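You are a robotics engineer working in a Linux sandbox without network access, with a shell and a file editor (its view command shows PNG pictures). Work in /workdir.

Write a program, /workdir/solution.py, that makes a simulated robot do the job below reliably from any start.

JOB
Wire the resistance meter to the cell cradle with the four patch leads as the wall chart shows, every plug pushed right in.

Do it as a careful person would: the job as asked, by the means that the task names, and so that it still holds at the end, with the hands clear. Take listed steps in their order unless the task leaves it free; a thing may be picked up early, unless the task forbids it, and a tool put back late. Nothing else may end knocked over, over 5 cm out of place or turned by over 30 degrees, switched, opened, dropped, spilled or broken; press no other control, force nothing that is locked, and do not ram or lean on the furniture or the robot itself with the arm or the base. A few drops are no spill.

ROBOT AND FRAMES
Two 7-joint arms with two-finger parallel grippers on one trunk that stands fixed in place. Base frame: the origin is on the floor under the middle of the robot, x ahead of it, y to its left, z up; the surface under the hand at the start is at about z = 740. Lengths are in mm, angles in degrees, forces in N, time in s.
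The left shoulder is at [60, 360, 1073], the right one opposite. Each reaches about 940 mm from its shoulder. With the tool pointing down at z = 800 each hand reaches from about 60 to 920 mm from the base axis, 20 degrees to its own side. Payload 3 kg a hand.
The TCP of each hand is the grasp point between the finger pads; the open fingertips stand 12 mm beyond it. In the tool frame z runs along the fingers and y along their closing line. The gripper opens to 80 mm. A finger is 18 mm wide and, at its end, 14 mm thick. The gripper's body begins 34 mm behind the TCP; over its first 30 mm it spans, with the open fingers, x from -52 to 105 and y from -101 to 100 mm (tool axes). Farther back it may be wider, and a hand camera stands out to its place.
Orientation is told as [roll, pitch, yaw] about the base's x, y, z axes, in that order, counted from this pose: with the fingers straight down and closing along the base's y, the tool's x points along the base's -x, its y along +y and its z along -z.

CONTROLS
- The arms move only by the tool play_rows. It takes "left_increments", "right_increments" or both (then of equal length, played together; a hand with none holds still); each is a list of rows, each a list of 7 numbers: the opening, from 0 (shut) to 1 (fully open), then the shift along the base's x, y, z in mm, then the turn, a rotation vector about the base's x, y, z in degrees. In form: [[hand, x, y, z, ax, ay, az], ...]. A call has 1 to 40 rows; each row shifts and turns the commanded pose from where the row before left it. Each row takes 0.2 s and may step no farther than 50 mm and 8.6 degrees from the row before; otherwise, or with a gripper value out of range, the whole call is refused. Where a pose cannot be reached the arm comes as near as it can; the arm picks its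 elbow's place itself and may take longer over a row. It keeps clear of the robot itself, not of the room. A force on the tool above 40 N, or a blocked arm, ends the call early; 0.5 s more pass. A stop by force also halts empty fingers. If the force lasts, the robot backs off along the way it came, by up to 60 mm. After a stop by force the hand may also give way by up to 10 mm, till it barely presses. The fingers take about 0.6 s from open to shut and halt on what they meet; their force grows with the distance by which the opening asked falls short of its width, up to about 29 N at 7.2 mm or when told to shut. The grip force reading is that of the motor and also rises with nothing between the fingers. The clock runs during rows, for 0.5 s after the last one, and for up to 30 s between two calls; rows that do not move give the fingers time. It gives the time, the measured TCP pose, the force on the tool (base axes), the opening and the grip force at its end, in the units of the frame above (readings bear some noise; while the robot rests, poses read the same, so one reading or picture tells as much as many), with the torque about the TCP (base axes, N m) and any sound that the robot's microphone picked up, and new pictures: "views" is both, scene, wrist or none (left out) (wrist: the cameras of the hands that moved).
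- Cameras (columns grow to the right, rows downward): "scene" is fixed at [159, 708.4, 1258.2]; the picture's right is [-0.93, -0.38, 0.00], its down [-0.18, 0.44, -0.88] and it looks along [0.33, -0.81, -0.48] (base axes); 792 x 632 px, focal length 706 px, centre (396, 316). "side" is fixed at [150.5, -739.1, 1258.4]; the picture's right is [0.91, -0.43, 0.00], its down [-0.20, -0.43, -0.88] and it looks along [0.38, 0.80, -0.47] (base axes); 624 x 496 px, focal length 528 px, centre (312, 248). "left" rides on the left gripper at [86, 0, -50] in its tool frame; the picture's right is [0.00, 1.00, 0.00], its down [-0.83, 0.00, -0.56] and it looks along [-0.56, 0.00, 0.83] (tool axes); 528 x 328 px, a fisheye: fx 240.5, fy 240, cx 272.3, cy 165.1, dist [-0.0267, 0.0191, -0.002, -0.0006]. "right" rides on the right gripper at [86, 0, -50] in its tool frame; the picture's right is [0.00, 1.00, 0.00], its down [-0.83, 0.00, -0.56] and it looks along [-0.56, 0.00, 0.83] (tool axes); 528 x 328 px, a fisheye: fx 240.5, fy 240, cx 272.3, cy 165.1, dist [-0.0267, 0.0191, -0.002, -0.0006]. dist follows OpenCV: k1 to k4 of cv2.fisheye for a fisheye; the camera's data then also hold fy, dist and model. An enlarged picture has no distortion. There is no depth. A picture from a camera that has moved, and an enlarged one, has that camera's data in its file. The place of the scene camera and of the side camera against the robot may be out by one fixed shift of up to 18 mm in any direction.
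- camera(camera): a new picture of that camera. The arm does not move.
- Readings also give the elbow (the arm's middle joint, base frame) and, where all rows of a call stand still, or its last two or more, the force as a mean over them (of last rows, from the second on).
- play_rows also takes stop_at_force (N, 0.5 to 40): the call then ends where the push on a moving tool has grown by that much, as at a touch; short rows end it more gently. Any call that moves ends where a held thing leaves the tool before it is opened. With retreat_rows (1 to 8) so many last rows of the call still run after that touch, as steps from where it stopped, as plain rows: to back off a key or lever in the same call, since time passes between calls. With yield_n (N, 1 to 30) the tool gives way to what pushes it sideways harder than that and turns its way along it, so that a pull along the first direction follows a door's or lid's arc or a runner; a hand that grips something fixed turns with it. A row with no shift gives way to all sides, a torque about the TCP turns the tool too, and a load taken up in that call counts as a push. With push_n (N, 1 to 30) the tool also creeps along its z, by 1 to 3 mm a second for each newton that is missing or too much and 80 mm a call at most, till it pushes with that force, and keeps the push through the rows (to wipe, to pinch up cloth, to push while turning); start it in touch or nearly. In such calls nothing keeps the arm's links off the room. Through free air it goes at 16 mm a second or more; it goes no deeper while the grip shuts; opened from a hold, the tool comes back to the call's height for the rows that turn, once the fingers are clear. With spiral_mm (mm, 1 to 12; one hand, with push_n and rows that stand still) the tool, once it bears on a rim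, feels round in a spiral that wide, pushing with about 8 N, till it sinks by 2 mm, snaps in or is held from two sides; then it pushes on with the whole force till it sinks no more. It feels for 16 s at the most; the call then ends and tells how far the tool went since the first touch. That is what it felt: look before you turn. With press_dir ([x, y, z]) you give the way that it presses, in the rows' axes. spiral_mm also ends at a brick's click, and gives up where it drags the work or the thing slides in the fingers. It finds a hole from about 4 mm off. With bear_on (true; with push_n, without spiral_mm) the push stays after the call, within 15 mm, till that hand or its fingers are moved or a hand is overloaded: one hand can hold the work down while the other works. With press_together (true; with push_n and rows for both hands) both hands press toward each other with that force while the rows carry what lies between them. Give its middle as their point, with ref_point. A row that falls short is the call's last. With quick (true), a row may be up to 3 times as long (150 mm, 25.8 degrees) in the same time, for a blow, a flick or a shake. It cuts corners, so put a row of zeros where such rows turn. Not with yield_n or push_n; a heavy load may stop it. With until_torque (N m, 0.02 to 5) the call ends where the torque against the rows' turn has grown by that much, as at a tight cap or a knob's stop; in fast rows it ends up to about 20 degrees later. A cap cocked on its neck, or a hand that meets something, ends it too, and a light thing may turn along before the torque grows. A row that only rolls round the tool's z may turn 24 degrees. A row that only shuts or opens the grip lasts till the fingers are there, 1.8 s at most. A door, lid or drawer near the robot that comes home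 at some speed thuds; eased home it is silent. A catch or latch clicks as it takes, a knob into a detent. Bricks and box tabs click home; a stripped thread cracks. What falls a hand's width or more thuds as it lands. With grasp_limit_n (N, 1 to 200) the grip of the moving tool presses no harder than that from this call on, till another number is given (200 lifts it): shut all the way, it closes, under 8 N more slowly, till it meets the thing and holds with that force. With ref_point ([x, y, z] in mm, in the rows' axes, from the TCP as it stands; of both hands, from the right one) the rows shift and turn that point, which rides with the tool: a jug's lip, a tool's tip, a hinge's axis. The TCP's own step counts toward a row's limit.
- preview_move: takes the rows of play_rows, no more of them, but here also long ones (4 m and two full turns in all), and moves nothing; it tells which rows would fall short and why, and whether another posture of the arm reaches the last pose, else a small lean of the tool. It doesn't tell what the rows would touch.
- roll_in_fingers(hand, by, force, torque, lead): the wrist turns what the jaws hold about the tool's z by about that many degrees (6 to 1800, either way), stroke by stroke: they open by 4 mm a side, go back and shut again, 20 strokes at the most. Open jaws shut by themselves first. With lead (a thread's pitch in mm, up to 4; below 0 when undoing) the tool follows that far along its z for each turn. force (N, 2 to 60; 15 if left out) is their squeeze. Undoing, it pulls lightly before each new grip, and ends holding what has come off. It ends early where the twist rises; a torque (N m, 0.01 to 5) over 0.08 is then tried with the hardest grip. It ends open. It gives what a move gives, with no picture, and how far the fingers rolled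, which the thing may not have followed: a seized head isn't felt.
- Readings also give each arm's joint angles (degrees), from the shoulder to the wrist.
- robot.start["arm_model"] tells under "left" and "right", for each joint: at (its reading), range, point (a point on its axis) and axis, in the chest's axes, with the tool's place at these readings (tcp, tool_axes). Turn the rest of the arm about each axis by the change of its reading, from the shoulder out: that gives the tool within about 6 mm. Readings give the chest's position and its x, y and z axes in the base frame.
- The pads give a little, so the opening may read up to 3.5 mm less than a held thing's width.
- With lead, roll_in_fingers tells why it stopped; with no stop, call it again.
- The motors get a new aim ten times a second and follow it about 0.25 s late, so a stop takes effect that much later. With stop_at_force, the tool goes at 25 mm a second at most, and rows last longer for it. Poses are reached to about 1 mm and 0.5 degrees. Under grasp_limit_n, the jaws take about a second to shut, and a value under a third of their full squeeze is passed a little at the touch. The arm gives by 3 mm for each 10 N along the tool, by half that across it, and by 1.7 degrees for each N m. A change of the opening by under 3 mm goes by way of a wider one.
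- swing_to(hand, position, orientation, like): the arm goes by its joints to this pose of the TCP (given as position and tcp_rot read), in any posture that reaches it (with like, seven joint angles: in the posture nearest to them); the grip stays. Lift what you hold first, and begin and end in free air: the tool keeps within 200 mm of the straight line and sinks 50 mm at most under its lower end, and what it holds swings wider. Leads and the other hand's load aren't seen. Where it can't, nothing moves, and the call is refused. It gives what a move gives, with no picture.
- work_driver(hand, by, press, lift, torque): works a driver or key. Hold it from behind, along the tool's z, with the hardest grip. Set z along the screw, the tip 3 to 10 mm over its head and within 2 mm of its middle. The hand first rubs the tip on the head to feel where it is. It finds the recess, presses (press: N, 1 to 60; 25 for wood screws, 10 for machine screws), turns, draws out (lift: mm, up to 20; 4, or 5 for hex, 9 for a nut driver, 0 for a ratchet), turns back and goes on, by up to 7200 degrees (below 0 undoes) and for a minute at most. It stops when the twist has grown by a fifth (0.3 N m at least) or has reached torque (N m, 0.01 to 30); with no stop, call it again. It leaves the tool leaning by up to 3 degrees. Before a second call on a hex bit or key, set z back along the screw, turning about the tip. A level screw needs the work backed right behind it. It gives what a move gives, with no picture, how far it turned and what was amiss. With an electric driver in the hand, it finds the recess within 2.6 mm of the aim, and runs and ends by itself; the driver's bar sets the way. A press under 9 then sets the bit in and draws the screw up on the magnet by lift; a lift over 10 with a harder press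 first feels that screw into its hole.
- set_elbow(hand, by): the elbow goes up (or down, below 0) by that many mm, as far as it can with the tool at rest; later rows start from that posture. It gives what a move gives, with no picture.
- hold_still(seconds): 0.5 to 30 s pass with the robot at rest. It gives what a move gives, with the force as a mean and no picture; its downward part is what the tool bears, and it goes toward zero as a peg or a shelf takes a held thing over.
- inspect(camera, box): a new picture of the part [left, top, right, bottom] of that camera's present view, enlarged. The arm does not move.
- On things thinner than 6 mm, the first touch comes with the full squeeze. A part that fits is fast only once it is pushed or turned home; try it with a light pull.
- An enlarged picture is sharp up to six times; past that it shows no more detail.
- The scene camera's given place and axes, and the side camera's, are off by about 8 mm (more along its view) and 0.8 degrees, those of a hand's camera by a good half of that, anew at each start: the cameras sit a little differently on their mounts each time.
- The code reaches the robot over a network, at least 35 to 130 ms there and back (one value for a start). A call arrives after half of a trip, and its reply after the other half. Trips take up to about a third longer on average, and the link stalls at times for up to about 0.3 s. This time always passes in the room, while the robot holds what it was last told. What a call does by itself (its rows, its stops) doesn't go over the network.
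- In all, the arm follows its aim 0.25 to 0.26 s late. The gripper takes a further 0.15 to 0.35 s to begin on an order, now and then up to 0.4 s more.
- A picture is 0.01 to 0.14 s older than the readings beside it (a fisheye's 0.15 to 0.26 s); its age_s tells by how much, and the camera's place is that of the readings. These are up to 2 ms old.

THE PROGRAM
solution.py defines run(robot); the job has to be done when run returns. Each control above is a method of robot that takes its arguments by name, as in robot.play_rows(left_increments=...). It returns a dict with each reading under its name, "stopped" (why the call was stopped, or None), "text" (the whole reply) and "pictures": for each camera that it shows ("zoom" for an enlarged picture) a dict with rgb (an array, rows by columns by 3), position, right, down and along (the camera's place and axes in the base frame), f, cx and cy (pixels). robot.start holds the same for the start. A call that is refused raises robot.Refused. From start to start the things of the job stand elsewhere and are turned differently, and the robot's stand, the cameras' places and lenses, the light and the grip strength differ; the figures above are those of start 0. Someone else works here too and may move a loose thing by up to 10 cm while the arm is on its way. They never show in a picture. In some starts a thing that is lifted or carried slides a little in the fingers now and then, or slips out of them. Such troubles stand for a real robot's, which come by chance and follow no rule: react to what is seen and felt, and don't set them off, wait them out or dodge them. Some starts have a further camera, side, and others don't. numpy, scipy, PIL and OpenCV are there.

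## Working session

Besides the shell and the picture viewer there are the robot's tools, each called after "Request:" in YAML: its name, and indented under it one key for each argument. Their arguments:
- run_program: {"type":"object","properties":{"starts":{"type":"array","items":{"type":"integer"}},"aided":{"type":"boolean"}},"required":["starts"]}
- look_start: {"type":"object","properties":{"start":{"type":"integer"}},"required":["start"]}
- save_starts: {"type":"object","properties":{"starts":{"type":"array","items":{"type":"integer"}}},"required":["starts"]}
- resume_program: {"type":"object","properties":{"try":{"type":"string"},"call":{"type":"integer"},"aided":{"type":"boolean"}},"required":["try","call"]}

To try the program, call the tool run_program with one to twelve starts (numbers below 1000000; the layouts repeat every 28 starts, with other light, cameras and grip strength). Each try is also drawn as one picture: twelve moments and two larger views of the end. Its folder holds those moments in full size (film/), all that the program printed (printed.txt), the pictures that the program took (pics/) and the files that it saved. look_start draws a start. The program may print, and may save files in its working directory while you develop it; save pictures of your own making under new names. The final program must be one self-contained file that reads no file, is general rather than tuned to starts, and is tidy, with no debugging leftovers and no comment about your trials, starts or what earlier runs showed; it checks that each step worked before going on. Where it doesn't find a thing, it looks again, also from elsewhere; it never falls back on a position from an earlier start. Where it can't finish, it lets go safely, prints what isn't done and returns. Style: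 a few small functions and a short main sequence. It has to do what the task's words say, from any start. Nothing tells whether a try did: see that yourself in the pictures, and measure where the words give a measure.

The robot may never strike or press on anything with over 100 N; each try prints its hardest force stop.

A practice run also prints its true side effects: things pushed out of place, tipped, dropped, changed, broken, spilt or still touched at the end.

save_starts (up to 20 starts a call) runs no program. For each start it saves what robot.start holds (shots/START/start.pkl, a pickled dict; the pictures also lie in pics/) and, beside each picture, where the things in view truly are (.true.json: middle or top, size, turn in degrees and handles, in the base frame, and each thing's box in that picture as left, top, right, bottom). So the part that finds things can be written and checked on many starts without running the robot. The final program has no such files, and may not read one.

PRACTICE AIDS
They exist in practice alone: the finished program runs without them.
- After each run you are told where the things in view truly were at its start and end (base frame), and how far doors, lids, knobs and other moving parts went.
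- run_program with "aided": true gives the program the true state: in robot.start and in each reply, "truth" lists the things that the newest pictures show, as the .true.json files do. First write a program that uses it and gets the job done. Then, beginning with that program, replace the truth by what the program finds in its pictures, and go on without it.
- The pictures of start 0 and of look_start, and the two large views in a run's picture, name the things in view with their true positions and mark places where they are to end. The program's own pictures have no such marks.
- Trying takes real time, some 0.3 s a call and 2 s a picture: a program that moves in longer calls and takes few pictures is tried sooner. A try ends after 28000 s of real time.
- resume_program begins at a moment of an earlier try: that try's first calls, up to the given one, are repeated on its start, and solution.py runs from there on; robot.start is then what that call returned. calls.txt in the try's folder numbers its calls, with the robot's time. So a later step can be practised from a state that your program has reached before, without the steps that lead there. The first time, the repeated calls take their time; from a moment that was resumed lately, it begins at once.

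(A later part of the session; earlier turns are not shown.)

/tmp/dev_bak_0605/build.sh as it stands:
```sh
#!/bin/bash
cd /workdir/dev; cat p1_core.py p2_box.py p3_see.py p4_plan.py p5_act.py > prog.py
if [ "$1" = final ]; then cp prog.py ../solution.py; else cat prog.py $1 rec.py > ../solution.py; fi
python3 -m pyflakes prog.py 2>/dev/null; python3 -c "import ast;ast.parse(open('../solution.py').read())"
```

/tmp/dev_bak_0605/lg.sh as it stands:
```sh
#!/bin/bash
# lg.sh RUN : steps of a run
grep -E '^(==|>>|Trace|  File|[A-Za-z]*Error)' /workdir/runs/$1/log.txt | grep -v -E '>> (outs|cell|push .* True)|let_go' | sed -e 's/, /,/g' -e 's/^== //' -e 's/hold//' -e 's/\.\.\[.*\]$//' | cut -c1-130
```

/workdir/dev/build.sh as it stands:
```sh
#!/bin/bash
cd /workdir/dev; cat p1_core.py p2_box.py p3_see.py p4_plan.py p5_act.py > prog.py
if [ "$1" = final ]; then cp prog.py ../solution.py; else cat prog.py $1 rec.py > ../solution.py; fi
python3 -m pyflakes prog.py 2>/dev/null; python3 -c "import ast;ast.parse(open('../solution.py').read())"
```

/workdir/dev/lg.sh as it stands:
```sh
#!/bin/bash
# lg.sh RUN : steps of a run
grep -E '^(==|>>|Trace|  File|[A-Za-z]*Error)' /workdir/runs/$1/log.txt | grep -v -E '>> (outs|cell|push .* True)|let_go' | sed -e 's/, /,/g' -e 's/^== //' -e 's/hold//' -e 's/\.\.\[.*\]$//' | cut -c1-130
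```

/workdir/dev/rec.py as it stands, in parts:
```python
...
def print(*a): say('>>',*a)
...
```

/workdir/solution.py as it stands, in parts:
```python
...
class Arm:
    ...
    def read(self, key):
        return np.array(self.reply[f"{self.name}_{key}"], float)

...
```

Request:
run_program:
  starts: [196,197,198,199,200,205,207,208,212,213,214,215]

```text
start 196: the program ran to its end; ended at 738 s after 295 calls; force stops 0; side effects: none; picture: runs/045_start196/film.png
truly, at the start (base frame, mm): red patch lead middle [390.0, 22.0, 742.0]; red banana plug middle [343.0, 276.0, 746.0], turned 10.0 degrees; red banana plug middle [433.0, -234.0, 746.0], turned 10.0 degrees; yellow patch lead middle [340.0, -73.0, 742.0]; yellow banana plug middle [325.0, 185.0, 746.0], turned 3.0 degrees; yellow banana plug middle [351.0, -332.0, 746.0], turned 3.0 degrees; blue patch lead middle [477.0, 42.0, 744.0]; blue banana plug middle [466.0, 298.0, 746.0], turned 2.0 degrees; blue banana plug middle [470.0, -216.0, 746.0], turned -1.0 degrees; black patch lead middle [456.0, -55.0, 742.0]; black banana plug middle [458.0, 199.0, 746.0], turned -3.0 degrees; black banana plug middle [440.0, -311.0, 746.0], turned -8.0 degrees; resistance meter middle [585.0, 70.0, 797.0], turned -90.0 degrees; blue relay middle [563.0, -443.0, 773.0], turned -90.0 degrees; cell cradle middle [585.0, -180.0, 795.0], turned -90.0 degrees; blue relay middle [513.0, -443.0, 773.0], turned -90.0 degrees
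truly, at the end (base frame, mm): red patch lead middle [427.0, -55.0, 757.0]; red banana plug middle [524.0, 124.0, 785.0], turned -89.0 degrees; red banana plug middle [525.0, -234.0, 785.0], turned 91.0 degrees; yellow patch lead middle [408.0, -42.0, 759.0]; yellow banana plug middle [524.0, 88.0, 785.0], turned -88.0 degrees; yellow banana plug middle [524.0, -198.0, 785.0], turned 91.0 degrees; blue patch lead middle [404.0, -38.0, 758.0]; blue banana plug middle [524.0, 52.0, 785.0], turned -90.0 degrees; blue banana plug middle [524.0, -162.0, 785.0], turned 91.0 degrees; black patch lead middle [441.0, -22.0, 760.0]; black banana plug middle [524.0, 16.0, 785.0], turned -90.0 degrees; black banana plug middle [525.0, -126.0, 785.0], turned 91.0 degrees; cell cradle middle [586.0, -180.0, 795.0], turned -90.0 degrees; resistance meter middle [585.0, 70.0, 797.0], turned -90.0 degrees; red blade fuse middle [470.0, -443.0, 765.0], turned -90.0 degrees; orange blade fuse middle [433.0, -443.0, 765.0], turned -90.0 degrees

start 197: the program ran to its end; ended at 696 s after 263 calls; force stops 0; side effects: none; picture: runs/045_start197/film.png
truly, at the start (base frame, mm): red patch lead middle [426.0, 15.0, 743.0]; red banana plug middle [396.0, 271.0, 746.0], turned 6.0 degrees; red banana plug middle [476.0, -237.0, 746.0], turned 17.0 degrees; yellow patch lead middle [287.0, 1.0, 742.0]; yellow banana plug middle [279.0, 259.0, 746.0], turned 1.0 degrees; yellow banana plug middle [291.0, -259.0, 746.0], turned 1.0 degrees; blue patch lead middle [455.0, -98.0, 742.0]; blue banana plug middle [461.0, 161.0, 746.0], turned -2.0 degrees; blue banana plug middle [445.0, -357.0, 746.0], turned -2.0 degrees; black patch lead middle [323.0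, -83.0, 742.0]; black banana plug middle [293.0, 174.0, 746.0], turned 9.0 degrees; black banana plug middle [349.0, -341.0, 746.0], turned 6.0 degrees; cell cradle middle [535.0, -180.0, 795.0], turned -90.0 degrees; resistance meter middle [535.0, 70.0, 797.0], turned -90.0 degrees; blue relay middle [463.0, -443.0, 773.0], turned -90.0 degrees; blue relay middle [513.0, -443.0, 773.0], turned -90.0 degrees
truly, at the end (base frame, mm): red patch lead middle [374.0, -62.0, 762.0]; red banana plug middle [474.0, 124.0, 785.0], turned -90.0 degrees; red banana plug middle [474.0, -234.0, 785.0], turned -91.0 degrees; yellow patch lead middle [358.0, -64.0, 756.0]; yellow banana plug middle [474.0, 88.0, 785.0], turned -89.0 degrees; yellow banana plug middle [474.0, -198.0, 785.0], turned 93.0 degrees; blue patch lead middle [348.0, -71.0, 761.0]; blue banana plug middle [474.0, 52.0, 785.0], turned -90.0 degrees; blue banana plug middle [474.0, -162.0, 785.0], turned 88.0 degrees; black patch lead middle [350.0, -85.0, 757.0]; black banana plug middle [474.0, 16.0, 785.0], turned -90.0 degrees; black banana plug middle [474.0, -126.0, 785.0], turned 91.0 degrees; cell cradle middle [535.0, -180.0, 795.0], turned -90.0 degrees; resistance meter middle [535.0, 70.0, 797.0], turned -90.0 degrees; red blade fuse middle [420.0, -443.0, 765.0], turned -90.0 degrees; orange blade fuse middle [383.0, -443.0, 765.0], turned -90.0 degrees

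start 198: the program ran to its end; ended at 1002 s after 381 calls; force stops 0; side effects: none; picture: runs/045_start198/film.png
truly, at the start (base frame, mm): red patch lead middle [354.0, 74.0, 742.0]; red banana plug middle [304.0, 326.0, 746.0], turned -1.0 degrees; red banana plug middle [380.0, -179.0, 746.0], turned -14.0 degrees; yellow patch lead middle [294.0, -16.0, 742.0]; yellow banana plug middle [296.0, 243.0, 746.0], turned 0.0 degrees; yellow banana plug middle [289.0, -275.0, 746.0], turned -1.0 degrees; blue patch lead middle [431.0, -47.0, 742.0]; blue banana plug middle [443.0, 212.0, 746.0], turned -3.0 degrees; blue banana plug middle [415.0, -306.0, 746.0], turned -3.0 degrees; black patch lead middle [335.0, 63.0, 744.0]; black banana plug middle [378.0, 316.0, 746.0], turned -5.0 degrees; black banana plug middle [264.0, -186.0, 746.0], turned 163.0 degrees; cell cradle middle [516.0, -117.0, 795.0], turned -90.0 degrees; resistance meter middle [535.0, 120.0, 797.0], turned -90.0 degrees; blue relay middle [513.0, -393.0, 773.0], turned -90.0 degrees; blue relay middle [463.0, -393.0, 773.0], turned -90.0 degrees
truly, at the end (base frame, mm): red patch lead middle [385.0, 27.0, 762.0]; red banana plug middle [474.0, 174.0, 785.0], turned -89.0 degrees; red banana plug middle [474.0, -171.0, 785.0], turned -90.0 degrees; yellow patch lead middle [382.0, 48.0, 766.0]; yellow banana plug middle [474.0, 138.0, 785.0], turned -89.0 degrees; yellow banana plug middle [474.0, -135.0, 785.0], turned 92.0 degrees; blue patch lead middle [353.0, -25.0, 762.0]; blue banana plug middle [474.0, 102.0, 785.0], turned 91.0 degrees; blue banana plug middle [474.0, -99.0, 785.0], turned 90.0 degrees; black patch lead middle [373.0, 51.0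, 767.0]; black banana plug middle [474.0, 66.0, 785.0], turned 90.0 degrees; black banana plug middle [474.0, -63.0, 785.0], turned 90.0 degrees; resistance meter middle [535.0, 120.0, 797.0], turned -90.0 degrees; cell cradle middle [535.0, -117.0, 795.0], turned -90.0 degrees; red blade fuse middle [420.0, -393.0, 765.0], turned -90.0 degrees; orange blade fuse middle [383.0, -393.0, 765.0], turned -90.0 degrees

start 199: the program ran to its end; ended at 810 s after 308 calls; force stops 0; side effects: none; picture: runs/045_start199/film.png
truly, at the start (base frame, mm): red patch lead middle [418.0, -80.0, 745.0]; red banana plug middle [380.0, 173.0, 746.0], turned -4.0 degrees; red banana plug middle [463.0, -334.0, 746.0], turned -169.0 degrees; yellow patch lead middle [409.0, 15.0, 742.0]; yellow banana plug middle [426.0, 270.0, 746.0], turned 2.0 degrees; yellow banana plug middle [403.0, -241.0, 746.0], turned 7.0 degrees; blue patch lead middle [428.0, -51.0, 744.0]; blue banana plug middle [443.0, 197.0, 746.0], turned 7.0 degrees; blue banana plug middle [430.0, -298.0, 746.0], turned 14.0 degrees; black patch lead middle [347.0, -69.0, 742.0]; black banana plug middle [343.0, 190.0, 746.0], turned 0.0 degrees; black banana plug middle [346.0, -328.0, 746.0], turned 0.0 degrees; cell cradle middle [535.0, -180.0, 795.0], turned -90.0 degrees; resistance meter middle [535.0, 70.0, 797.0], turned -90.0 degrees; blue relay middle [513.0, -443.0, 773.0], turned -90.0 degrees; blue relay middle [463.0, -443.0, 773.0], turned -90.0 degrees
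truly, at the end (base frame, mm): red patch lead middle [379.0, -43.0, 763.0]; red banana plug middle [474.0, 124.0, 785.0], turned -90.0 degrees; red banana plug middle [474.0, -234.0, 785.0], turned -89.0 degrees; yellow patch lead middle [357.0, -54.0, 763.0]; yellow banana plug middle [474.0, 88.0, 785.0], turned -88.0 degrees; yellow banana plug middle [474.0, -198.0, 785.0], turned 89.0 degrees; blue patch lead middle [347.0, -77.0, 760.0]; blue banana plug middle [474.0, 52.0, 785.0], turned -90.0 degrees; blue banana plug middle [474.0, -162.0, 785.0], turned -92.0 degrees; black patch lead middle [346.0, -65.0, 760.0]; black banana plug middle [474.0, 16.0, 785.0], turned -90.0 degrees; black banana plug middle [474.0, -126.0, 785.0], turned 92.0 degrees; cell cradle middle [535.0, -180.0, 795.0], turned -90.0 degrees; resistance meter middle [535.0, 70.0, 797.0], turned -90.0 degrees; red blade fuse middle [420.0, -443.0, 765.0], turned -90.0 degrees; blue relay middle [463.0, -443.0, 773.0], turned -90.0 degrees

start 200: the program ran to its end; ended at 671 s after 257 calls; force stops 0; side effects: none; picture: runs/045_start200/film.png
truly, at the start (base frame, mm): red patch lead middle [400.0, -89.0, 743.0]; red banana plug middle [388.0, 168.0, 746.0], turned 1.0 degrees; red banana plug middle [399.0, -348.0, 746.0], turned -178.0 degrees; yellow patch lead middle [309.0, -25.0, 742.0]; yellow banana plug middle [296.0, 233.0, 746.0], turned 2.0 degrees; yellow banana plug middle [318.0, -285.0, 746.0], turned 2.0 degrees; blue patch lead middle [420.0, -15.0, 742.0]; blue banana plug middle [414.0, 240.0, 746.0], turned -3.0 degrees; blue banana plug middle [411.0, -273.0, 746.0], turned 1.0 degrees; black patch lead middle [415.0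, 50.0, 743.0]; black banana plug middle [466.0, 302.0, 746.0], turned -10.0 degrees; black banana plug middle [350.0, -201.0, 746.0], turned -13.0 degrees; cell cradle middle [535.0, -180.0, 795.0], turned -90.0 degrees; blue relay middle [513.0, -443.0, 773.0], turned -90.0 degrees; blue relay middle [463.0, -443.0, 773.0], turned -90.0 degrees; red blade fuse middle [420.0, -443.0, 765.0], turned -90.0 degrees
truly, at the end (base frame, mm): red patch lead middle [390.0, -68.0, 758.0]; red banana plug middle [474.0, 124.0, 785.0], turned -90.0 degrees; red banana plug middle [474.0, -234.0, 785.0], turned -91.0 degrees; yellow patch lead middle [356.0, -62.0, 759.0]; yellow banana plug middle [474.0, 88.0, 785.0], turned -89.0 degrees; yellow banana plug middle [475.0, -198.0, 785.0], turned 91.0 degrees; blue patch lead middle [346.0, -69.0, 762.0]; blue banana plug middle [474.0, 52.0, 785.0], turned -90.0 degrees; blue banana plug middle [475.0, -162.0, 785.0], turned -90.0 degrees; black patch lead middle [395.0, 8.0, 761.0]; black banana plug middle [474.0, 16.0, 785.0], turned -90.0 degrees; black banana plug middle [475.0, -126.0, 785.0], turned 89.0 degrees; cell cradle middle [536.0, -180.0, 795.0], turned -90.0 degrees; resistance meter middle [535.0, 70.0, 797.0], turned -90.0 degrees; red blade fuse middle [420.0, -443.0, 765.0], turned -90.0 degrees; blue relay middle [463.0, -443.0, 773.0], turned -90.0 degrees

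start 205: the program ran to its end; ended at 821 s after 333 calls; force stops 0; side effects: none; picture: runs/045_start205/film.png
truly, at the start (base frame, mm): red patch lead middle [499.0, 50.0, 743.0]; red banana plug middle [502.0, 306.0, 746.0], turned -1.0 degrees; red banana plug middle [489.0, -206.0, 746.0], turned 1.0 degrees; yellow patch lead middle [411.0, 63.0, 742.0]; yellow banana plug middle [398.0, 321.0, 746.0], turned 3.0 degrees; yellow banana plug middle [421.0, -196.0, 746.0], turned 3.0 degrees; blue patch lead middle [558.0, 112.0, 742.0]; blue banana plug middle [555.0, 371.0, 746.0], turned 0.0 degrees; blue banana plug middle [557.0, -147.0, 746.0], turned 0.0 degrees; black patch lead middle [499.0, 29.0, 742.0]; black banana plug middle [439.0, 281.0, 746.0], turned 12.0 degrees; black banana plug middle [554.0, -225.0, 746.0], turned 12.0 degrees; cell cradle middle [635.0, -80.0, 795.0], turned -90.0 degrees; resistance meter middle [635.0, 170.0, 797.0], turned -90.0 degrees; blue relay middle [613.0, -343.0, 773.0], turned -90.0 degrees; blue relay middle [563.0, -343.0, 773.0], turned -90.0 degrees
truly, at the end (base frame, mm): red patch lead middle [478.0, 38.0, 758.0]; red banana plug middle [574.0, 224.0, 785.0], turned -89.0 degrees; red banana plug middle [574.0, -134.0, 785.0], turned 92.0 degrees; yellow patch lead middle [457.0, 37.0, 757.0]; yellow banana plug middle [574.0, 188.0, 785.0], turned -88.0 degrees; yellow banana plug middle [574.0, -98.0, 785.0], turned 91.0 degrees; blue patch lead middle [478.0, 81.0, 765.0]; blue banana plug middle [574.0, 152.0, 785.0], turned -90.0 degrees; blue banana plug middle [574.0, -62.0, 785.0], turned 90.0 degrees; black patch lead middle [467.0, 38.0, 759.0];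 black banana plug middle [574.0, 116.0, 785.0], turned 89.0 degrees; black banana plug middle [574.0, -26.0, 785.0], turned -90.0 degrees; resistance meter middle [635.0, 170.0, 797.0], turned -90.0 degrees; blue relay middle [563.0, -343.0, 773.0], turned -90.0 degrees; red blade fuse middle [520.0, -343.0, 765.0], turned -90.0 degrees; orange blade fuse middle [483.0, -343.0, 765.0], turned -90.0 degrees

start 207: the program ran to its end; ended at 962 s after 360 calls; force stops 0; side effects: none; picture: runs/045_start207/film.png
truly, at the start (base frame, mm): red patch lead middle [358.0, 16.0, 742.0]; red banana plug middle [342.0, 274.0, 746.0], turned 3.0 degrees; red banana plug middle [371.0, -243.0, 746.0], turned 3.0 degrees; yellow patch lead middle [282.0, -77.0, 742.0]; yellow banana plug middle [275.0, 182.0, 746.0], turned 1.0 degrees; yellow banana plug middle [285.0, -336.0, 746.0], turned 1.0 degrees; blue patch lead middle [452.0, 37.0, 742.0]; blue banana plug middle [486.0, 293.0, 746.0], turned -8.0 degrees; blue banana plug middle [414.0, -220.0, 746.0], turned -8.0 degrees; black patch lead middle [472.0, -37.0, 742.0]; black banana plug middle [492.0, 220.0, 747.0], turned 11.0 degrees; black banana plug middle [448.0, -296.0, 746.0], turned -5.0 degrees; resistance meter middle [535.0, 70.0, 798.0], turned -90.0 degrees; cell cradle middle [514.0, -152.0, 795.0], turned -90.0 degrees; blue relay middle [513.0, -443.0, 773.0], turned -90.0 degrees; blue relay middle [463.0, -443.0, 773.0], turned -90.0 degrees
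truly, at the end (base frame, mm): red patch lead middle [367.0, -45.0, 757.0]; red banana plug middle [474.0, 123.0, 785.0], turned -89.0 degrees; red banana plug middle [474.0, -206.0, 785.0], turned 91.0 degrees; yellow patch lead middle [352.0, -50.0, 759.0]; yellow banana plug middle [474.0, 87.0, 785.0], turned -89.0 degrees; yellow banana plug middle [475.0, -170.0, 785.0], turned 91.0 degrees; blue patch lead middle [349.0, -46.0, 757.0]; blue banana plug middle [474.0, 51.0, 785.0], turned -89.0 degrees; blue banana plug middle [475.0, -134.0, 785.0], turned 91.0 degrees; black patch lead middle [383.0, -21.0, 761.0]; black banana plug middle [474.0, 15.0, 785.0], turned -90.0 degrees; black banana plug middle [474.0, -98.0, 785.0], turned -90.0 degrees; cell cradle middle [536.0, -152.0, 795.0], turned -90.0 degrees; resistance meter middle [535.0, 69.0, 797.0], turned -90.0 degrees; red blade fuse middle [420.0, -443.0, 765.0], turned -90.0 degrees; blue relay middle [463.0, -443.0, 773.0], turned -90.0 degrees

start 208: the program ran to its end; ended at 1020 s after 406 calls; force stops 0; side effects: none; picture: runs/045_start208/film.png
truly, at the start (base frame, mm): red patch lead middle [357.0, 136.0, 742.0]; red banana plug middle [324.0, 393.0, 746.0], turned 7.0 degrees; red banana plug middle [387.0, -121.0, 746.0], turned 7.0 degrees; yellow patch lead middle [283.0, 24.0, 742.0]; yellow banana plug middle [277.0, 282.0, 746.0], turned 1.0 degrees; yellow banana plug middle [286.0, -236.0, 746.0], turned 1.0 degrees; blue patch lead middle [463.0, 24.0, 742.0]; blue banana plug middle [451.0, 282.0, 746.0], turned 2.0 degrees; blue banana plug middle [472.0, -235.0, 746.0], turned 3.0 degrees; black patch lead middle [416.0, 64.0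, 742.0]; black banana plug middle [420.0, 323.0, 746.0], turned -1.0 degrees; black banana plug middle [409.0, -195.0, 746.0], turned -1.0 degrees; resistance meter middle [535.0, 170.0, 797.0], turned -90.0 degrees; cell cradle middle [499.0, -57.0, 795.0], turned -95.0 degrees; blue relay middle [513.0, -343.0, 773.0], turned -90.0 degrees
truly, at the end (base frame, mm): red patch lead middle [383.0, 73.0, 761.0]; red banana plug middle [474.0, 224.0, 785.0], turned -89.0 degrees; red banana plug middle [475.0, -113.0, 785.0], turned -90.0 degrees; yellow patch lead middle [379.0, 68.0, 762.0]; yellow banana plug middle [474.0, 188.0, 785.0], turned -90.0 degrees; yellow banana plug middle [475.0, -77.0, 785.0], turned 91.0 degrees; blue patch lead middle [347.0, 47.0, 756.0]; blue banana plug middle [474.0, 152.0, 785.0], turned -89.0 degrees; blue banana plug middle [475.0, -41.0, 785.0], turned 90.0 degrees; black patch lead middle [405.0, 45.0, 757.0]; black banana plug middle [474.0, 116.0, 785.0], turned 89.0 degrees; black banana plug middle [474.0, -5.0, 785.0], turned -93.0 degrees; resistance meter middle [535.0, 170.0, 797.0], turned -90.0 degrees; red blade fuse middle [420.0, -343.0, 765.0], turned -90.0 degrees; orange blade fuse middle [383.0, -343.0, 765.0], turned -90.0 degrees; blue relay middle [463.0, -343.0, 773.0], turned -90.0 degrees

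start 212: the program ran to its end; ended at 704 s after 281 calls; force stops 0; side effects: none; picture: runs/045_start212/film.png
truly, at the start (base frame, mm): red patch lead middle [400.0, 10.0, 742.0]; red banana plug middle [402.0, 269.0, 746.0], turned -1.0 degrees; red banana plug middle [394.0, -249.0, 746.0], turned -1.0 degrees; yellow patch lead middle [292.0, -66.0, 742.0]; yellow banana plug middle [285.0, 193.0, 746.0], turned 1.0 degrees; yellow banana plug middle [296.0, -325.0, 746.0], turned 1.0 degrees; blue patch lead middle [460.0, -94.0, 742.0]; blue banana plug middle [430.0, 163.0, 746.0], turned 6.0 degrees; blue banana plug middle [487.0, -351.0, 746.0], turned 6.0 degrees; black patch lead middle [337.0, -14.0, 742.0]; black banana plug middle [330.0, 244.0, 746.0], turned 1.0 degrees; black banana plug middle [340.0, -274.0, 746.0], turned 1.0 degrees; blue relay middle [513.0, -443.0, 773.0], turned -90.0 degrees; resistance meter middle [535.0, 70.0, 797.0], turned -90.0 degrees; blue relay middle [463.0, -443.0, 773.0], turned -90.0 degrees; blue relay middle [513.0, -507.0, 773.0], turned -90.0 degrees
truly, at the end (base frame, mm): red patch lead middle [365.0, -38.0, 759.0]; red banana plug middle [474.0, 124.0, 785.0], turned -89.0 degrees; red banana plug middle [474.0, -202.0, 785.0], turned -90.0 degrees; yellow patch lead middle [350.0, -47.0, 761.0]; yellow banana plug middle [474.0, 88.0, 785.0], turned -89.0 degrees; yellow banana plug middle [474.0, -166.0, 785.0], turned 91.0 degrees; blue patch lead middle [350.0, -67.0, 765.0]; blue banana plug middle [474.0, 52.0, 785.0], turned 89.0 degrees; blue banana plug middle [474.0, -130.0, 785.0], turned 90.0 degrees; black patch lead middle [353.0, -60.0, 760.0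]; black banana plug middle [474.0, 16.0, 785.0], turned -89.0 degrees; black banana plug middle [475.0, -94.0, 785.0], turned -91.0 degrees; cell cradle middle [536.0, -148.0, 795.0], turned -90.0 degrees; resistance meter middle [535.0, 70.0, 797.0], turned -90.0 degrees; red blade fuse middle [420.0, -443.0, 765.0], turned -90.0 degrees; orange blade fuse middle [383.0, -443.0, 765.0], turned -90.0 degrees

start 213: the program ran to its end; ended at 1147 s after 451 calls; force stops 1, the hardest at 40 N; side effects: none; picture: runs/045_start213/film.png
truly, at the start (base frame, mm): red patch lead middle [421.0, 85.0, 742.0]; red banana plug middle [442.0, 343.0, 746.0], turned -5.0 degrees; red banana plug middle [396.0, -173.0, 746.0], turned -5.0 degrees; yellow patch lead middle [355.0, 120.0, 742.0]; yellow banana plug middle [397.0, 373.0, 746.0], turned -9.0 degrees; yellow banana plug middle [320.0, -133.0, 746.0], turned -1.0 degrees; blue patch lead middle [468.0, -62.0, 743.0]; blue banana plug middle [400.0, 183.0, 746.0], turned 27.0 degrees; blue banana plug middle [499.0, -318.0, 746.0], turned 6.0 degrees; black patch lead middle [309.0, -1.0, 744.0]; black banana plug middle [338.0, 249.0, 746.0], turned -1.0 degrees; black banana plug middle [306.0, -248.0, 746.0], turned 17.0 degrees; resistance meter middle [535.0, 120.0, 797.0], turned -90.0 degrees; cell cradle middle [493.0, -127.0, 795.0], turned -90.0 degrees; blue relay middle [513.0, -393.0, 773.0], turned -90.0 degrees; blue relay middle [463.0, -393.0, 773.0], turned -90.0 degrees
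truly, at the end (base frame, mm): red patch lead middle [398.0, -10.0, 773.0]; red banana plug middle [474.0, 174.0, 785.0], turned -91.0 degrees; red banana plug middle [474.0, -179.0, 785.0], turned 90.0 degrees; yellow patch lead middle [397.0, 35.0, 755.0]; yellow banana plug middle [474.0, 138.0, 785.0], turned -90.0 degrees; yellow banana plug middle [474.0, -143.0, 785.0], turned -88.0 degrees; blue patch lead middle [348.0, -16.0, 762.0]; blue banana plug middle [474.0, 102.0, 785.0], turned 89.0 degrees; blue banana plug middle [474.0, -107.0, 785.0], turned 90.0 degrees; black patch lead middle [352.0, -7.0, 757.0]; black banana plug middle [474.0, 66.0, 785.0], turned -89.0 degrees; black banana plug middle [474.0, -71.0, 785.0], turned 91.0 degrees; resistance meter middle [535.0, 120.0, 797.0], turned -90.0 degrees; cell cradle middle [535.0, -125.0, 795.0], turned -90.0 degrees; red blade fuse middle [420.0, -393.0, 765.0], turned -90.0 degrees; orange blade fuse middle [383.0, -393.0, 765.0], turned -90.0 degrees

start 214: the program ran to its end; ended at 1315 s after 494 calls; force stops 0; side effects: none; picture: runs/045_start214/film.png
truly, at the start (base frame, mm): red patch lead middle [337.0, 54.0, 742.0]; red banana plug middle [336.0, 308.0, 746.0], turned -2.0 degrees; red banana plug middle [374.0, -191.0, 746.0], turned -8.0 degrees; yellow patch lead middle [285.0, 2.0, 742.0]; yellow banana plug middle [278.0, 261.0, 746.0], turned 1.0 degrees; yellow banana plug middle [289.0, -257.0, 746.0], turned 1.0 degrees; blue patch lead middle [485.0, -90.0, 742.0]; blue banana plug middle [425.0, 161.0, 746.0], turned 13.0 degrees; blue banana plug middle [542.0, -343.0, 746.0], turned 19.0 degrees; black patch lead middle [377.0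, 44.0, 743.0]; black banana plug middle [415.0, 299.0, 746.0], turned -9.0 degrees; black banana plug middle [334.0, -211.0, 746.0], turned -5.0 degrees; resistance meter middle [535.0, 70.0, 797.0], turned -90.0 degrees; cell cradle middle [535.0, -180.0, 795.0], turned -90.0 degrees; blue relay middle [463.0, -443.0, 773.0], turned -90.0 degrees; blue relay middle [513.0, -443.0, 773.0], turned -90.0 degrees
truly, at the end (base frame, mm): red patch lead middle [371.0, -55.0, 771.0]; red banana plug middle [474.0, 124.0, 785.0], turned -90.0 degrees; red banana plug middle [474.0, -233.0, 785.0], turned -91.0 degrees; yellow patch lead middle [356.0, -58.0, 759.0]; yellow banana plug middle [474.0, 88.0, 785.0], turned -89.0 degrees; yellow banana plug middle [474.0, -197.0, 785.0], turned -93.0 degrees; blue patch lead middle [356.0, -57.0, 761.0]; blue banana plug middle [474.0, 52.0, 785.0], turned 90.0 degrees; blue banana plug middle [474.0, -161.0, 785.0], turned 90.0 degrees; black patch lead middle [350.0, -21.0, 761.0]; black banana plug middle [474.0, 16.0, 785.0], turned 90.0 degrees; black banana plug middle [474.0, -125.0, 785.0], turned 90.0 degrees; cell cradle middle [535.0, -179.0, 795.0], turned -90.0 degrees; resistance meter middle [535.0, 70.0, 797.0], turned -90.0 degrees; red blade fuse middle [420.0, -443.0, 765.0], turned -90.0 degrees; orange blade fuse middle [383.0, -443.0, 765.0], turned -90.0 degrees

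start 215: the program ran to its end; ended at 767 s after 289 calls; force stops 0; side effects: none; picture: runs/045_start215/film.png
truly, at the start (base frame, mm): red patch lead middle [394.0, 41.0, 742.0]; red banana plug middle [377.0, 299.0, 746.0], turned 3.0 degrees; red banana plug middle [407.0, -218.0, 746.0], turned 3.0 degrees; yellow patch lead middle [300.0, 0.0, 742.0]; yellow banana plug middle [306.0, 252.0, 746.0], turned 3.0 degrees; yellow banana plug middle [326.0, -246.0, 746.0], turned 1.0 degrees; blue patch lead middle [442.0, -82.0, 742.0]; blue banana plug middle [456.0, 176.0, 746.0], turned -3.0 degrees; blue banana plug middle [425.0, -341.0, 746.0], turned -3.0 degrees; black patch lead middle [330.0, -73.0, 743.0]; black banana plug middle [355.0, 184.0, 746.0], turned -7.0 degrees; black banana plug middle [292.0, -329.0, 746.0], turned -6.0 degrees; cell cradle middle [535.0, -180.0, 795.0], turned -90.0 degrees; resistance meter middle [535.0, 70.0, 797.0], turned -90.0 degrees; blue relay middle [513.0, -443.0, 773.0], turned -90.0 degrees; blue relay middle [463.0, -443.0, 773.0], turned -90.0 degrees
truly, at the end (base frame, mm): red patch lead middle [374.0, -64.0, 764.0]; red banana plug middle [474.0, 124.0, 785.0], turned -90.0 degrees; red banana plug middle [475.0, -234.0, 785.0], turned -91.0 degrees; yellow patch lead middle [357.0, -67.0, 759.0]; yellow banana plug middle [474.0, 88.0, 785.0], turned -89.0 degrees; yellow banana plug middle [475.0, -198.0, 785.0], turned 91.0 degrees; blue patch lead middle [362.0, -91.0, 764.0]; blue banana plug middle [474.0, 52.0, 785.0], turned 88.0 degrees; blue banana plug middle [474.0, -162.0, 785.0], turned 90.0 degrees; black patch lead middle [345.0, -77.0, 756.0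]; black banana plug middle [474.0, 16.0, 785.0], turned -89.0 degrees; black banana plug middle [475.0, -126.0, 785.0], turned 91.0 degrees; cell cradle middle [536.0, -180.0, 795.0], turned -90.0 degrees; resistance meter middle [535.0, 70.0, 797.0], turned -90.0 degrees; red blade fuse middle [420.0, -443.0, 765.0], turned -90.0 degrees; orange blade fuse middle [383.0, -443.0, 765.0], turned -90.0 degrees
```

```bash
cd /workdir/dev; ./build.sh final; for d in /workdir/runs/045_*; do r=$(basename $d); echo "--- $r"; ./lg.sh $r | grep -v "plug_in\|touch" | cut -c1-90 | uniq -c; done; grep -h -B1 "limit at 40" /workdir/runs/045_*/log.txt | cut -c1-200; echo; grep -h "push_home" /workdir/runs/045_*/log.txt | grep -c snap;  grep -H "push_home" /workdir/runs/045_*/log.txt | grep -v snap | sed -e 's/ q\[[^]]*\] e[0-9]*//' -e 's#/workdir/runs/##' | cut -c1-130
```

```text
--- 045_start196
      1 #113 shift_plug (black,left,[460,197,758,88,-15],s=13,o20) [339,152,798,100,-15]
      1 #223 shift_plug (blue,left,[465,298,756,92,15],s=527,o20) [377,-215,1276,90,-29]
--- 045_start197
      1 #121 shift_plug (red,left,[396,272,756,96,15],s=527,o20) [336,-305,1276,90,-29]
      1 #191 shift_plug (blue,right,[445,-351,756,-92,15],s=527,o20) [326,140,1276,-90,-29]
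--- 045_start198
      1 #167 unplug left black
      1 #189 shift_plug (black,left,[342,251,756,70,15],s=527,o20) [326,-245,1276,90,-29]
      1 >> a plug does not go into the meter
      1 #243 shift_plug (black,right,[328,-235,756,-152,15],s=527,o20) [336,245,1276,-90,-29]
      1 #312 shift_plug (blue,right,[415,-306,756,-94,15],s=527,o20) [336,215,1276,-90,-29]
--- 045_start199
      1 #76 shift_plug (red,right,[445,-345,756,-80,15],s=5,o60) [337,-310,796,-100,15]
      1 #140 shift_plug (yellow,left,[427,270,756,92,15],s=13,o20) [338,227,796,100,15]
      1 #158 shift_plug (blue,left,[423,193,756,96,-15],s=527,o60) [316,-320,1276,90,-59]
      1 #226 press_again left blue 3.0
      1 #240 shift_plug (yellow,left,[336,233,756,123,15],s=527,o20) [326,-260,1276,90,-29]
--- 045_start200
      1 #123 shift_plug (red,left,[369,172,758,74,15],s=13,o60) [324,122,798,90,15]
      1 #190 shift_plug (blue,left,[413,240,756,87,15],s=527,o20) [334,-260,1276,90,-29]
--- 045_start205
      1 #87 shift_plug (red,left,[502,307,756,89,-15],s=13,o20) [397,257,796,100,-15]
      1 #161 shift_plug (black,left,[441,281,756,102,15],s=527,o20) [425,-215,1276,90,-29]
      1 #208 press_again left black 3
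      1 #264 shift_plug (blue,left,[555,370,756,90,15],s=527,o20) [425,-125,1276,90,-29]
--- 045_start207
      1 #138 shift_plug (black,left,[491,218,758,86,-15],s=13,o20) [334,167,798,90,-15]
      1 #158 press_again left yellow 2.5
      1 #181 shift_plug (black,left,[329,175,756,106,15],s=527,o20) [334,-305,1276,90,-29]
      1 #249 press_again left black 6.5
      1 #263 press_again left black 10.0
      1 #277 shift_plug (blue,left,[430,288,756,104,15],s=527,o20) [334,-215,1276,90,-29]
      1 #322 press_again left blue 2.5
--- 045_start208
      1 #59 unhook cradle (blue,right,[469,-231,756,-112,15],s=13,o20) [338,-182,796,-100,15]
      1 #156 shift_plug (blue,right,[335,-186,756,-92,15],s=527,o20) [316,245,1276,-90,-29]
      1 #203 press_again right blue 3.0
      1 #240 shift_plug (red,right,[363,-124,758,-80,-15],s=13,o60) [286,-77,798,-90,-15]
      1 #303 shift_plug (black,left,[422,325,754,90,0],s=13,o20) [336,272,794,90,0]
      1 #325 shift_plug (black,right,[407,-177,756,-92,-15],s=13,o20) [336,-167,796,-90,-15]
      1 #392 press_again right black 4.0
--- 045_start212
      1 #166 shift_plug (red,right,[373,-212,754,-96,0],s=13,o44) [337,-272,794,-100,0]
      1 #208 shift_plug (blue,right,[488,-352,756,-84,15],s=527,o20) [335,140,1276,-90,-29]
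--- 045_start213
      1 #44 unhook cradle (blue,right,[499,-319,756,-96,15],s=13,o20) [365,-287,796,-100,15]
      1 #128 shift_plug (yellow,right,[318,-133,758,-92,15],s=13,o20) [315,-77,798,-100,15]
      1 #196 shift_plug (blue,right,[365,-297,756,-77,15],s=527,o20) [333,200,1276,-90,-29]
      1 #268 press_again left blue 2.5
      1 #291 shift_plug (red,right,[367,-170,756,-95,-15],s=13,o76) [323,-62,796,-90,-15]
      1 #333 press_again left red 2.5
      1 #368 unplug left red
      1 #382 shift_plug (red,left,[341,261,756,48,15],s=527,o20) [333,-245,1276,90,-29]
--- 045_start214
      1 #28 unhook cradle (blue,right,[525,-356,756,-77,15],s=5,o60) [336,-310,796,-100,15]
      1 #134 shift_plug (black,left,[416,298,756,82,15],s=527,o20) [365,-65,1276,90,-29]
      1 #156 shift_plug (black,right,[372,-82,758,-87,15],s=13,o20) [357,-17,798,-100,15]
      1 #200 shift_plug (black,right,[358,-23,756,-84,-15],s=13,o20) [304,-263,796,-35,-15]
      1 #219 press_again left yellow 2.5
      1 #271 shift_plug (blue,right,[335,-301,756,-88,15],s=527,o20) [398,276,1276,-100,-29]
      1 #316 press_again left blue 3.0
      1 #350 press_again left blue 2.5
      1 #382 press_again left blue 2.5
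      1 #423 shift_plug (red,left,[336,310,756,85,15],s=527,o20) [335,-290,1276,90,-29]
--- 045_start215
      1 #125 shift_plug (red,left,[376,298,756,94,15],s=527,o20) [335,-305,1276,90,-29]
      1 #196 shift_plug (blue,right,[423,-341,756,-94,15],s=527,o20) [335,155,1276,-90,-29]
      1 #219 shift_plug (blue,right,[334,-341,756,-86,15],s=527,o20) [335,155,1276,-90,-29]
#409 t1045 l [326.6,244.1,771.9] h67 l34 F[0,0,0] g19.9 q[22,13,10,160,-73,38,-10] e1364 take<plug_in  
#410 t1048 l [326.7,245.2,755.3] h67 l34 F[-2,-1,3] g20.0 q[22,17,9,159,-77,37,-7] e1350 take<plug_in  STOP  F passed its limit at 40 N (the readings are from after the

97
045_start196/log.txt:#284 t710 r [510.7,-161.7,796.7] h0 l32 F[-6,0,0] g10.3 push<push_home<plug_in  STOP  it sank and bears again
045_start196/log.txt:#285 t711 r [510.3,-161.9,795.8] h0 l34 F[-3,-2,3] g10.3 push_home<plug_in  
045_start198/log.txt:#225 t578 l [452.3,71.3,792.5] h-0 l34 F[-8,0,0] g10.7 push<push_home<plug_in  
045_start198/log.txt:#226 t581 l [406.7,71.6,792.1] h-0 l34 F[0,0,0] g10.7 push<push_home<plug_in  
045_start205/log.txt:#202 t478 l [558.5,116.8,801.1] h-1 l32 F[-8,0,0] g10.9 push<push_home<plug_in  STOP  it sank and bears again
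045_start205/log.txt:#203 t479 l [557.7,115.9,799.5] h-0 l34 F[-6,1,8] g10.9 push_home<plug_in  
045_start205/log.txt:#204 t483 l [561.5,115.9,796.5] h-0 l33 F[-23,5,5] g10.9 push<push_home<plug_in  
045_start212/log.txt:#82 t200 r [462.1,-95.2,798.1] h1 l33 F[-6,1,0] g10.5 push<push_home<plug_in  STOP  it sank and bears again, 
045_start212/log.txt:#83 t202 r [461.9,-94.8,796.8] h0 l34 F[-1,1,2] g10.5 push_home<plug_in  
045_start214/log.txt:#413 t1096 r [457.0,-157.1,796.4] h-2 l34 F[-6,0,1] g10.9 push<push_home<plug_in  STOP  it sank and bears aga
045_start214/log.txt:#414 t1098 r [456.9,-156.7,795.7] h-2 l34 F[0,0,2] g11.0 push_home<plug_in  
```

```bash
cd /workdir; python3 -m pyflakes solution.py; wc -l solution.py; grep -n "print(\|open(\|pickle\|truth\|^import\|^from" solution.py; grep -n -i "trial\|start [0-9]\|earlier\|debug\|todo" solution.py; python3 - <<'EOF'
import ast,re
s=open('/workdir/solution.py').read(); t=ast.parse(s)
names={n.name for n in ast.walk(t) if isinstance(n,(ast.FunctionDef,ast.ClassDef))}|{x.id for n in t.body if isinstance(n,ast.Assign) for x in ast.walk(n) if isinstance(x,ast.Name) and isinstance(x.ctx,ast.Store)}
print('used once:',[n for n in names if len(re.findall(r'\b'+n+r'\b',s))<2])
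EOF
md5sum solution.py; cp solution.py dev/final1.py
```

```text
1271 solution.py
7:from contextlib import suppress
8:from copy import copy
9:from itertools import chain, islice
11:import cv2
12:import numpy as np
13:from scipy.optimize import least_squares
14:from scipy.sparse import coo_matrix
15:from scipy.sparse.csgraph import dijkstra
16:from scipy.spatial.transform import Rotation
1267:            print(trouble)
1270:    print("Not done:", [(job.bench.boxes[hand].name, colour) for hand in SIDE for colour in WIRING
used once: ['run']
90d702ac157ba08b4cf038e1837199f5  solution.py
python3.13: No module named pyflakes
```

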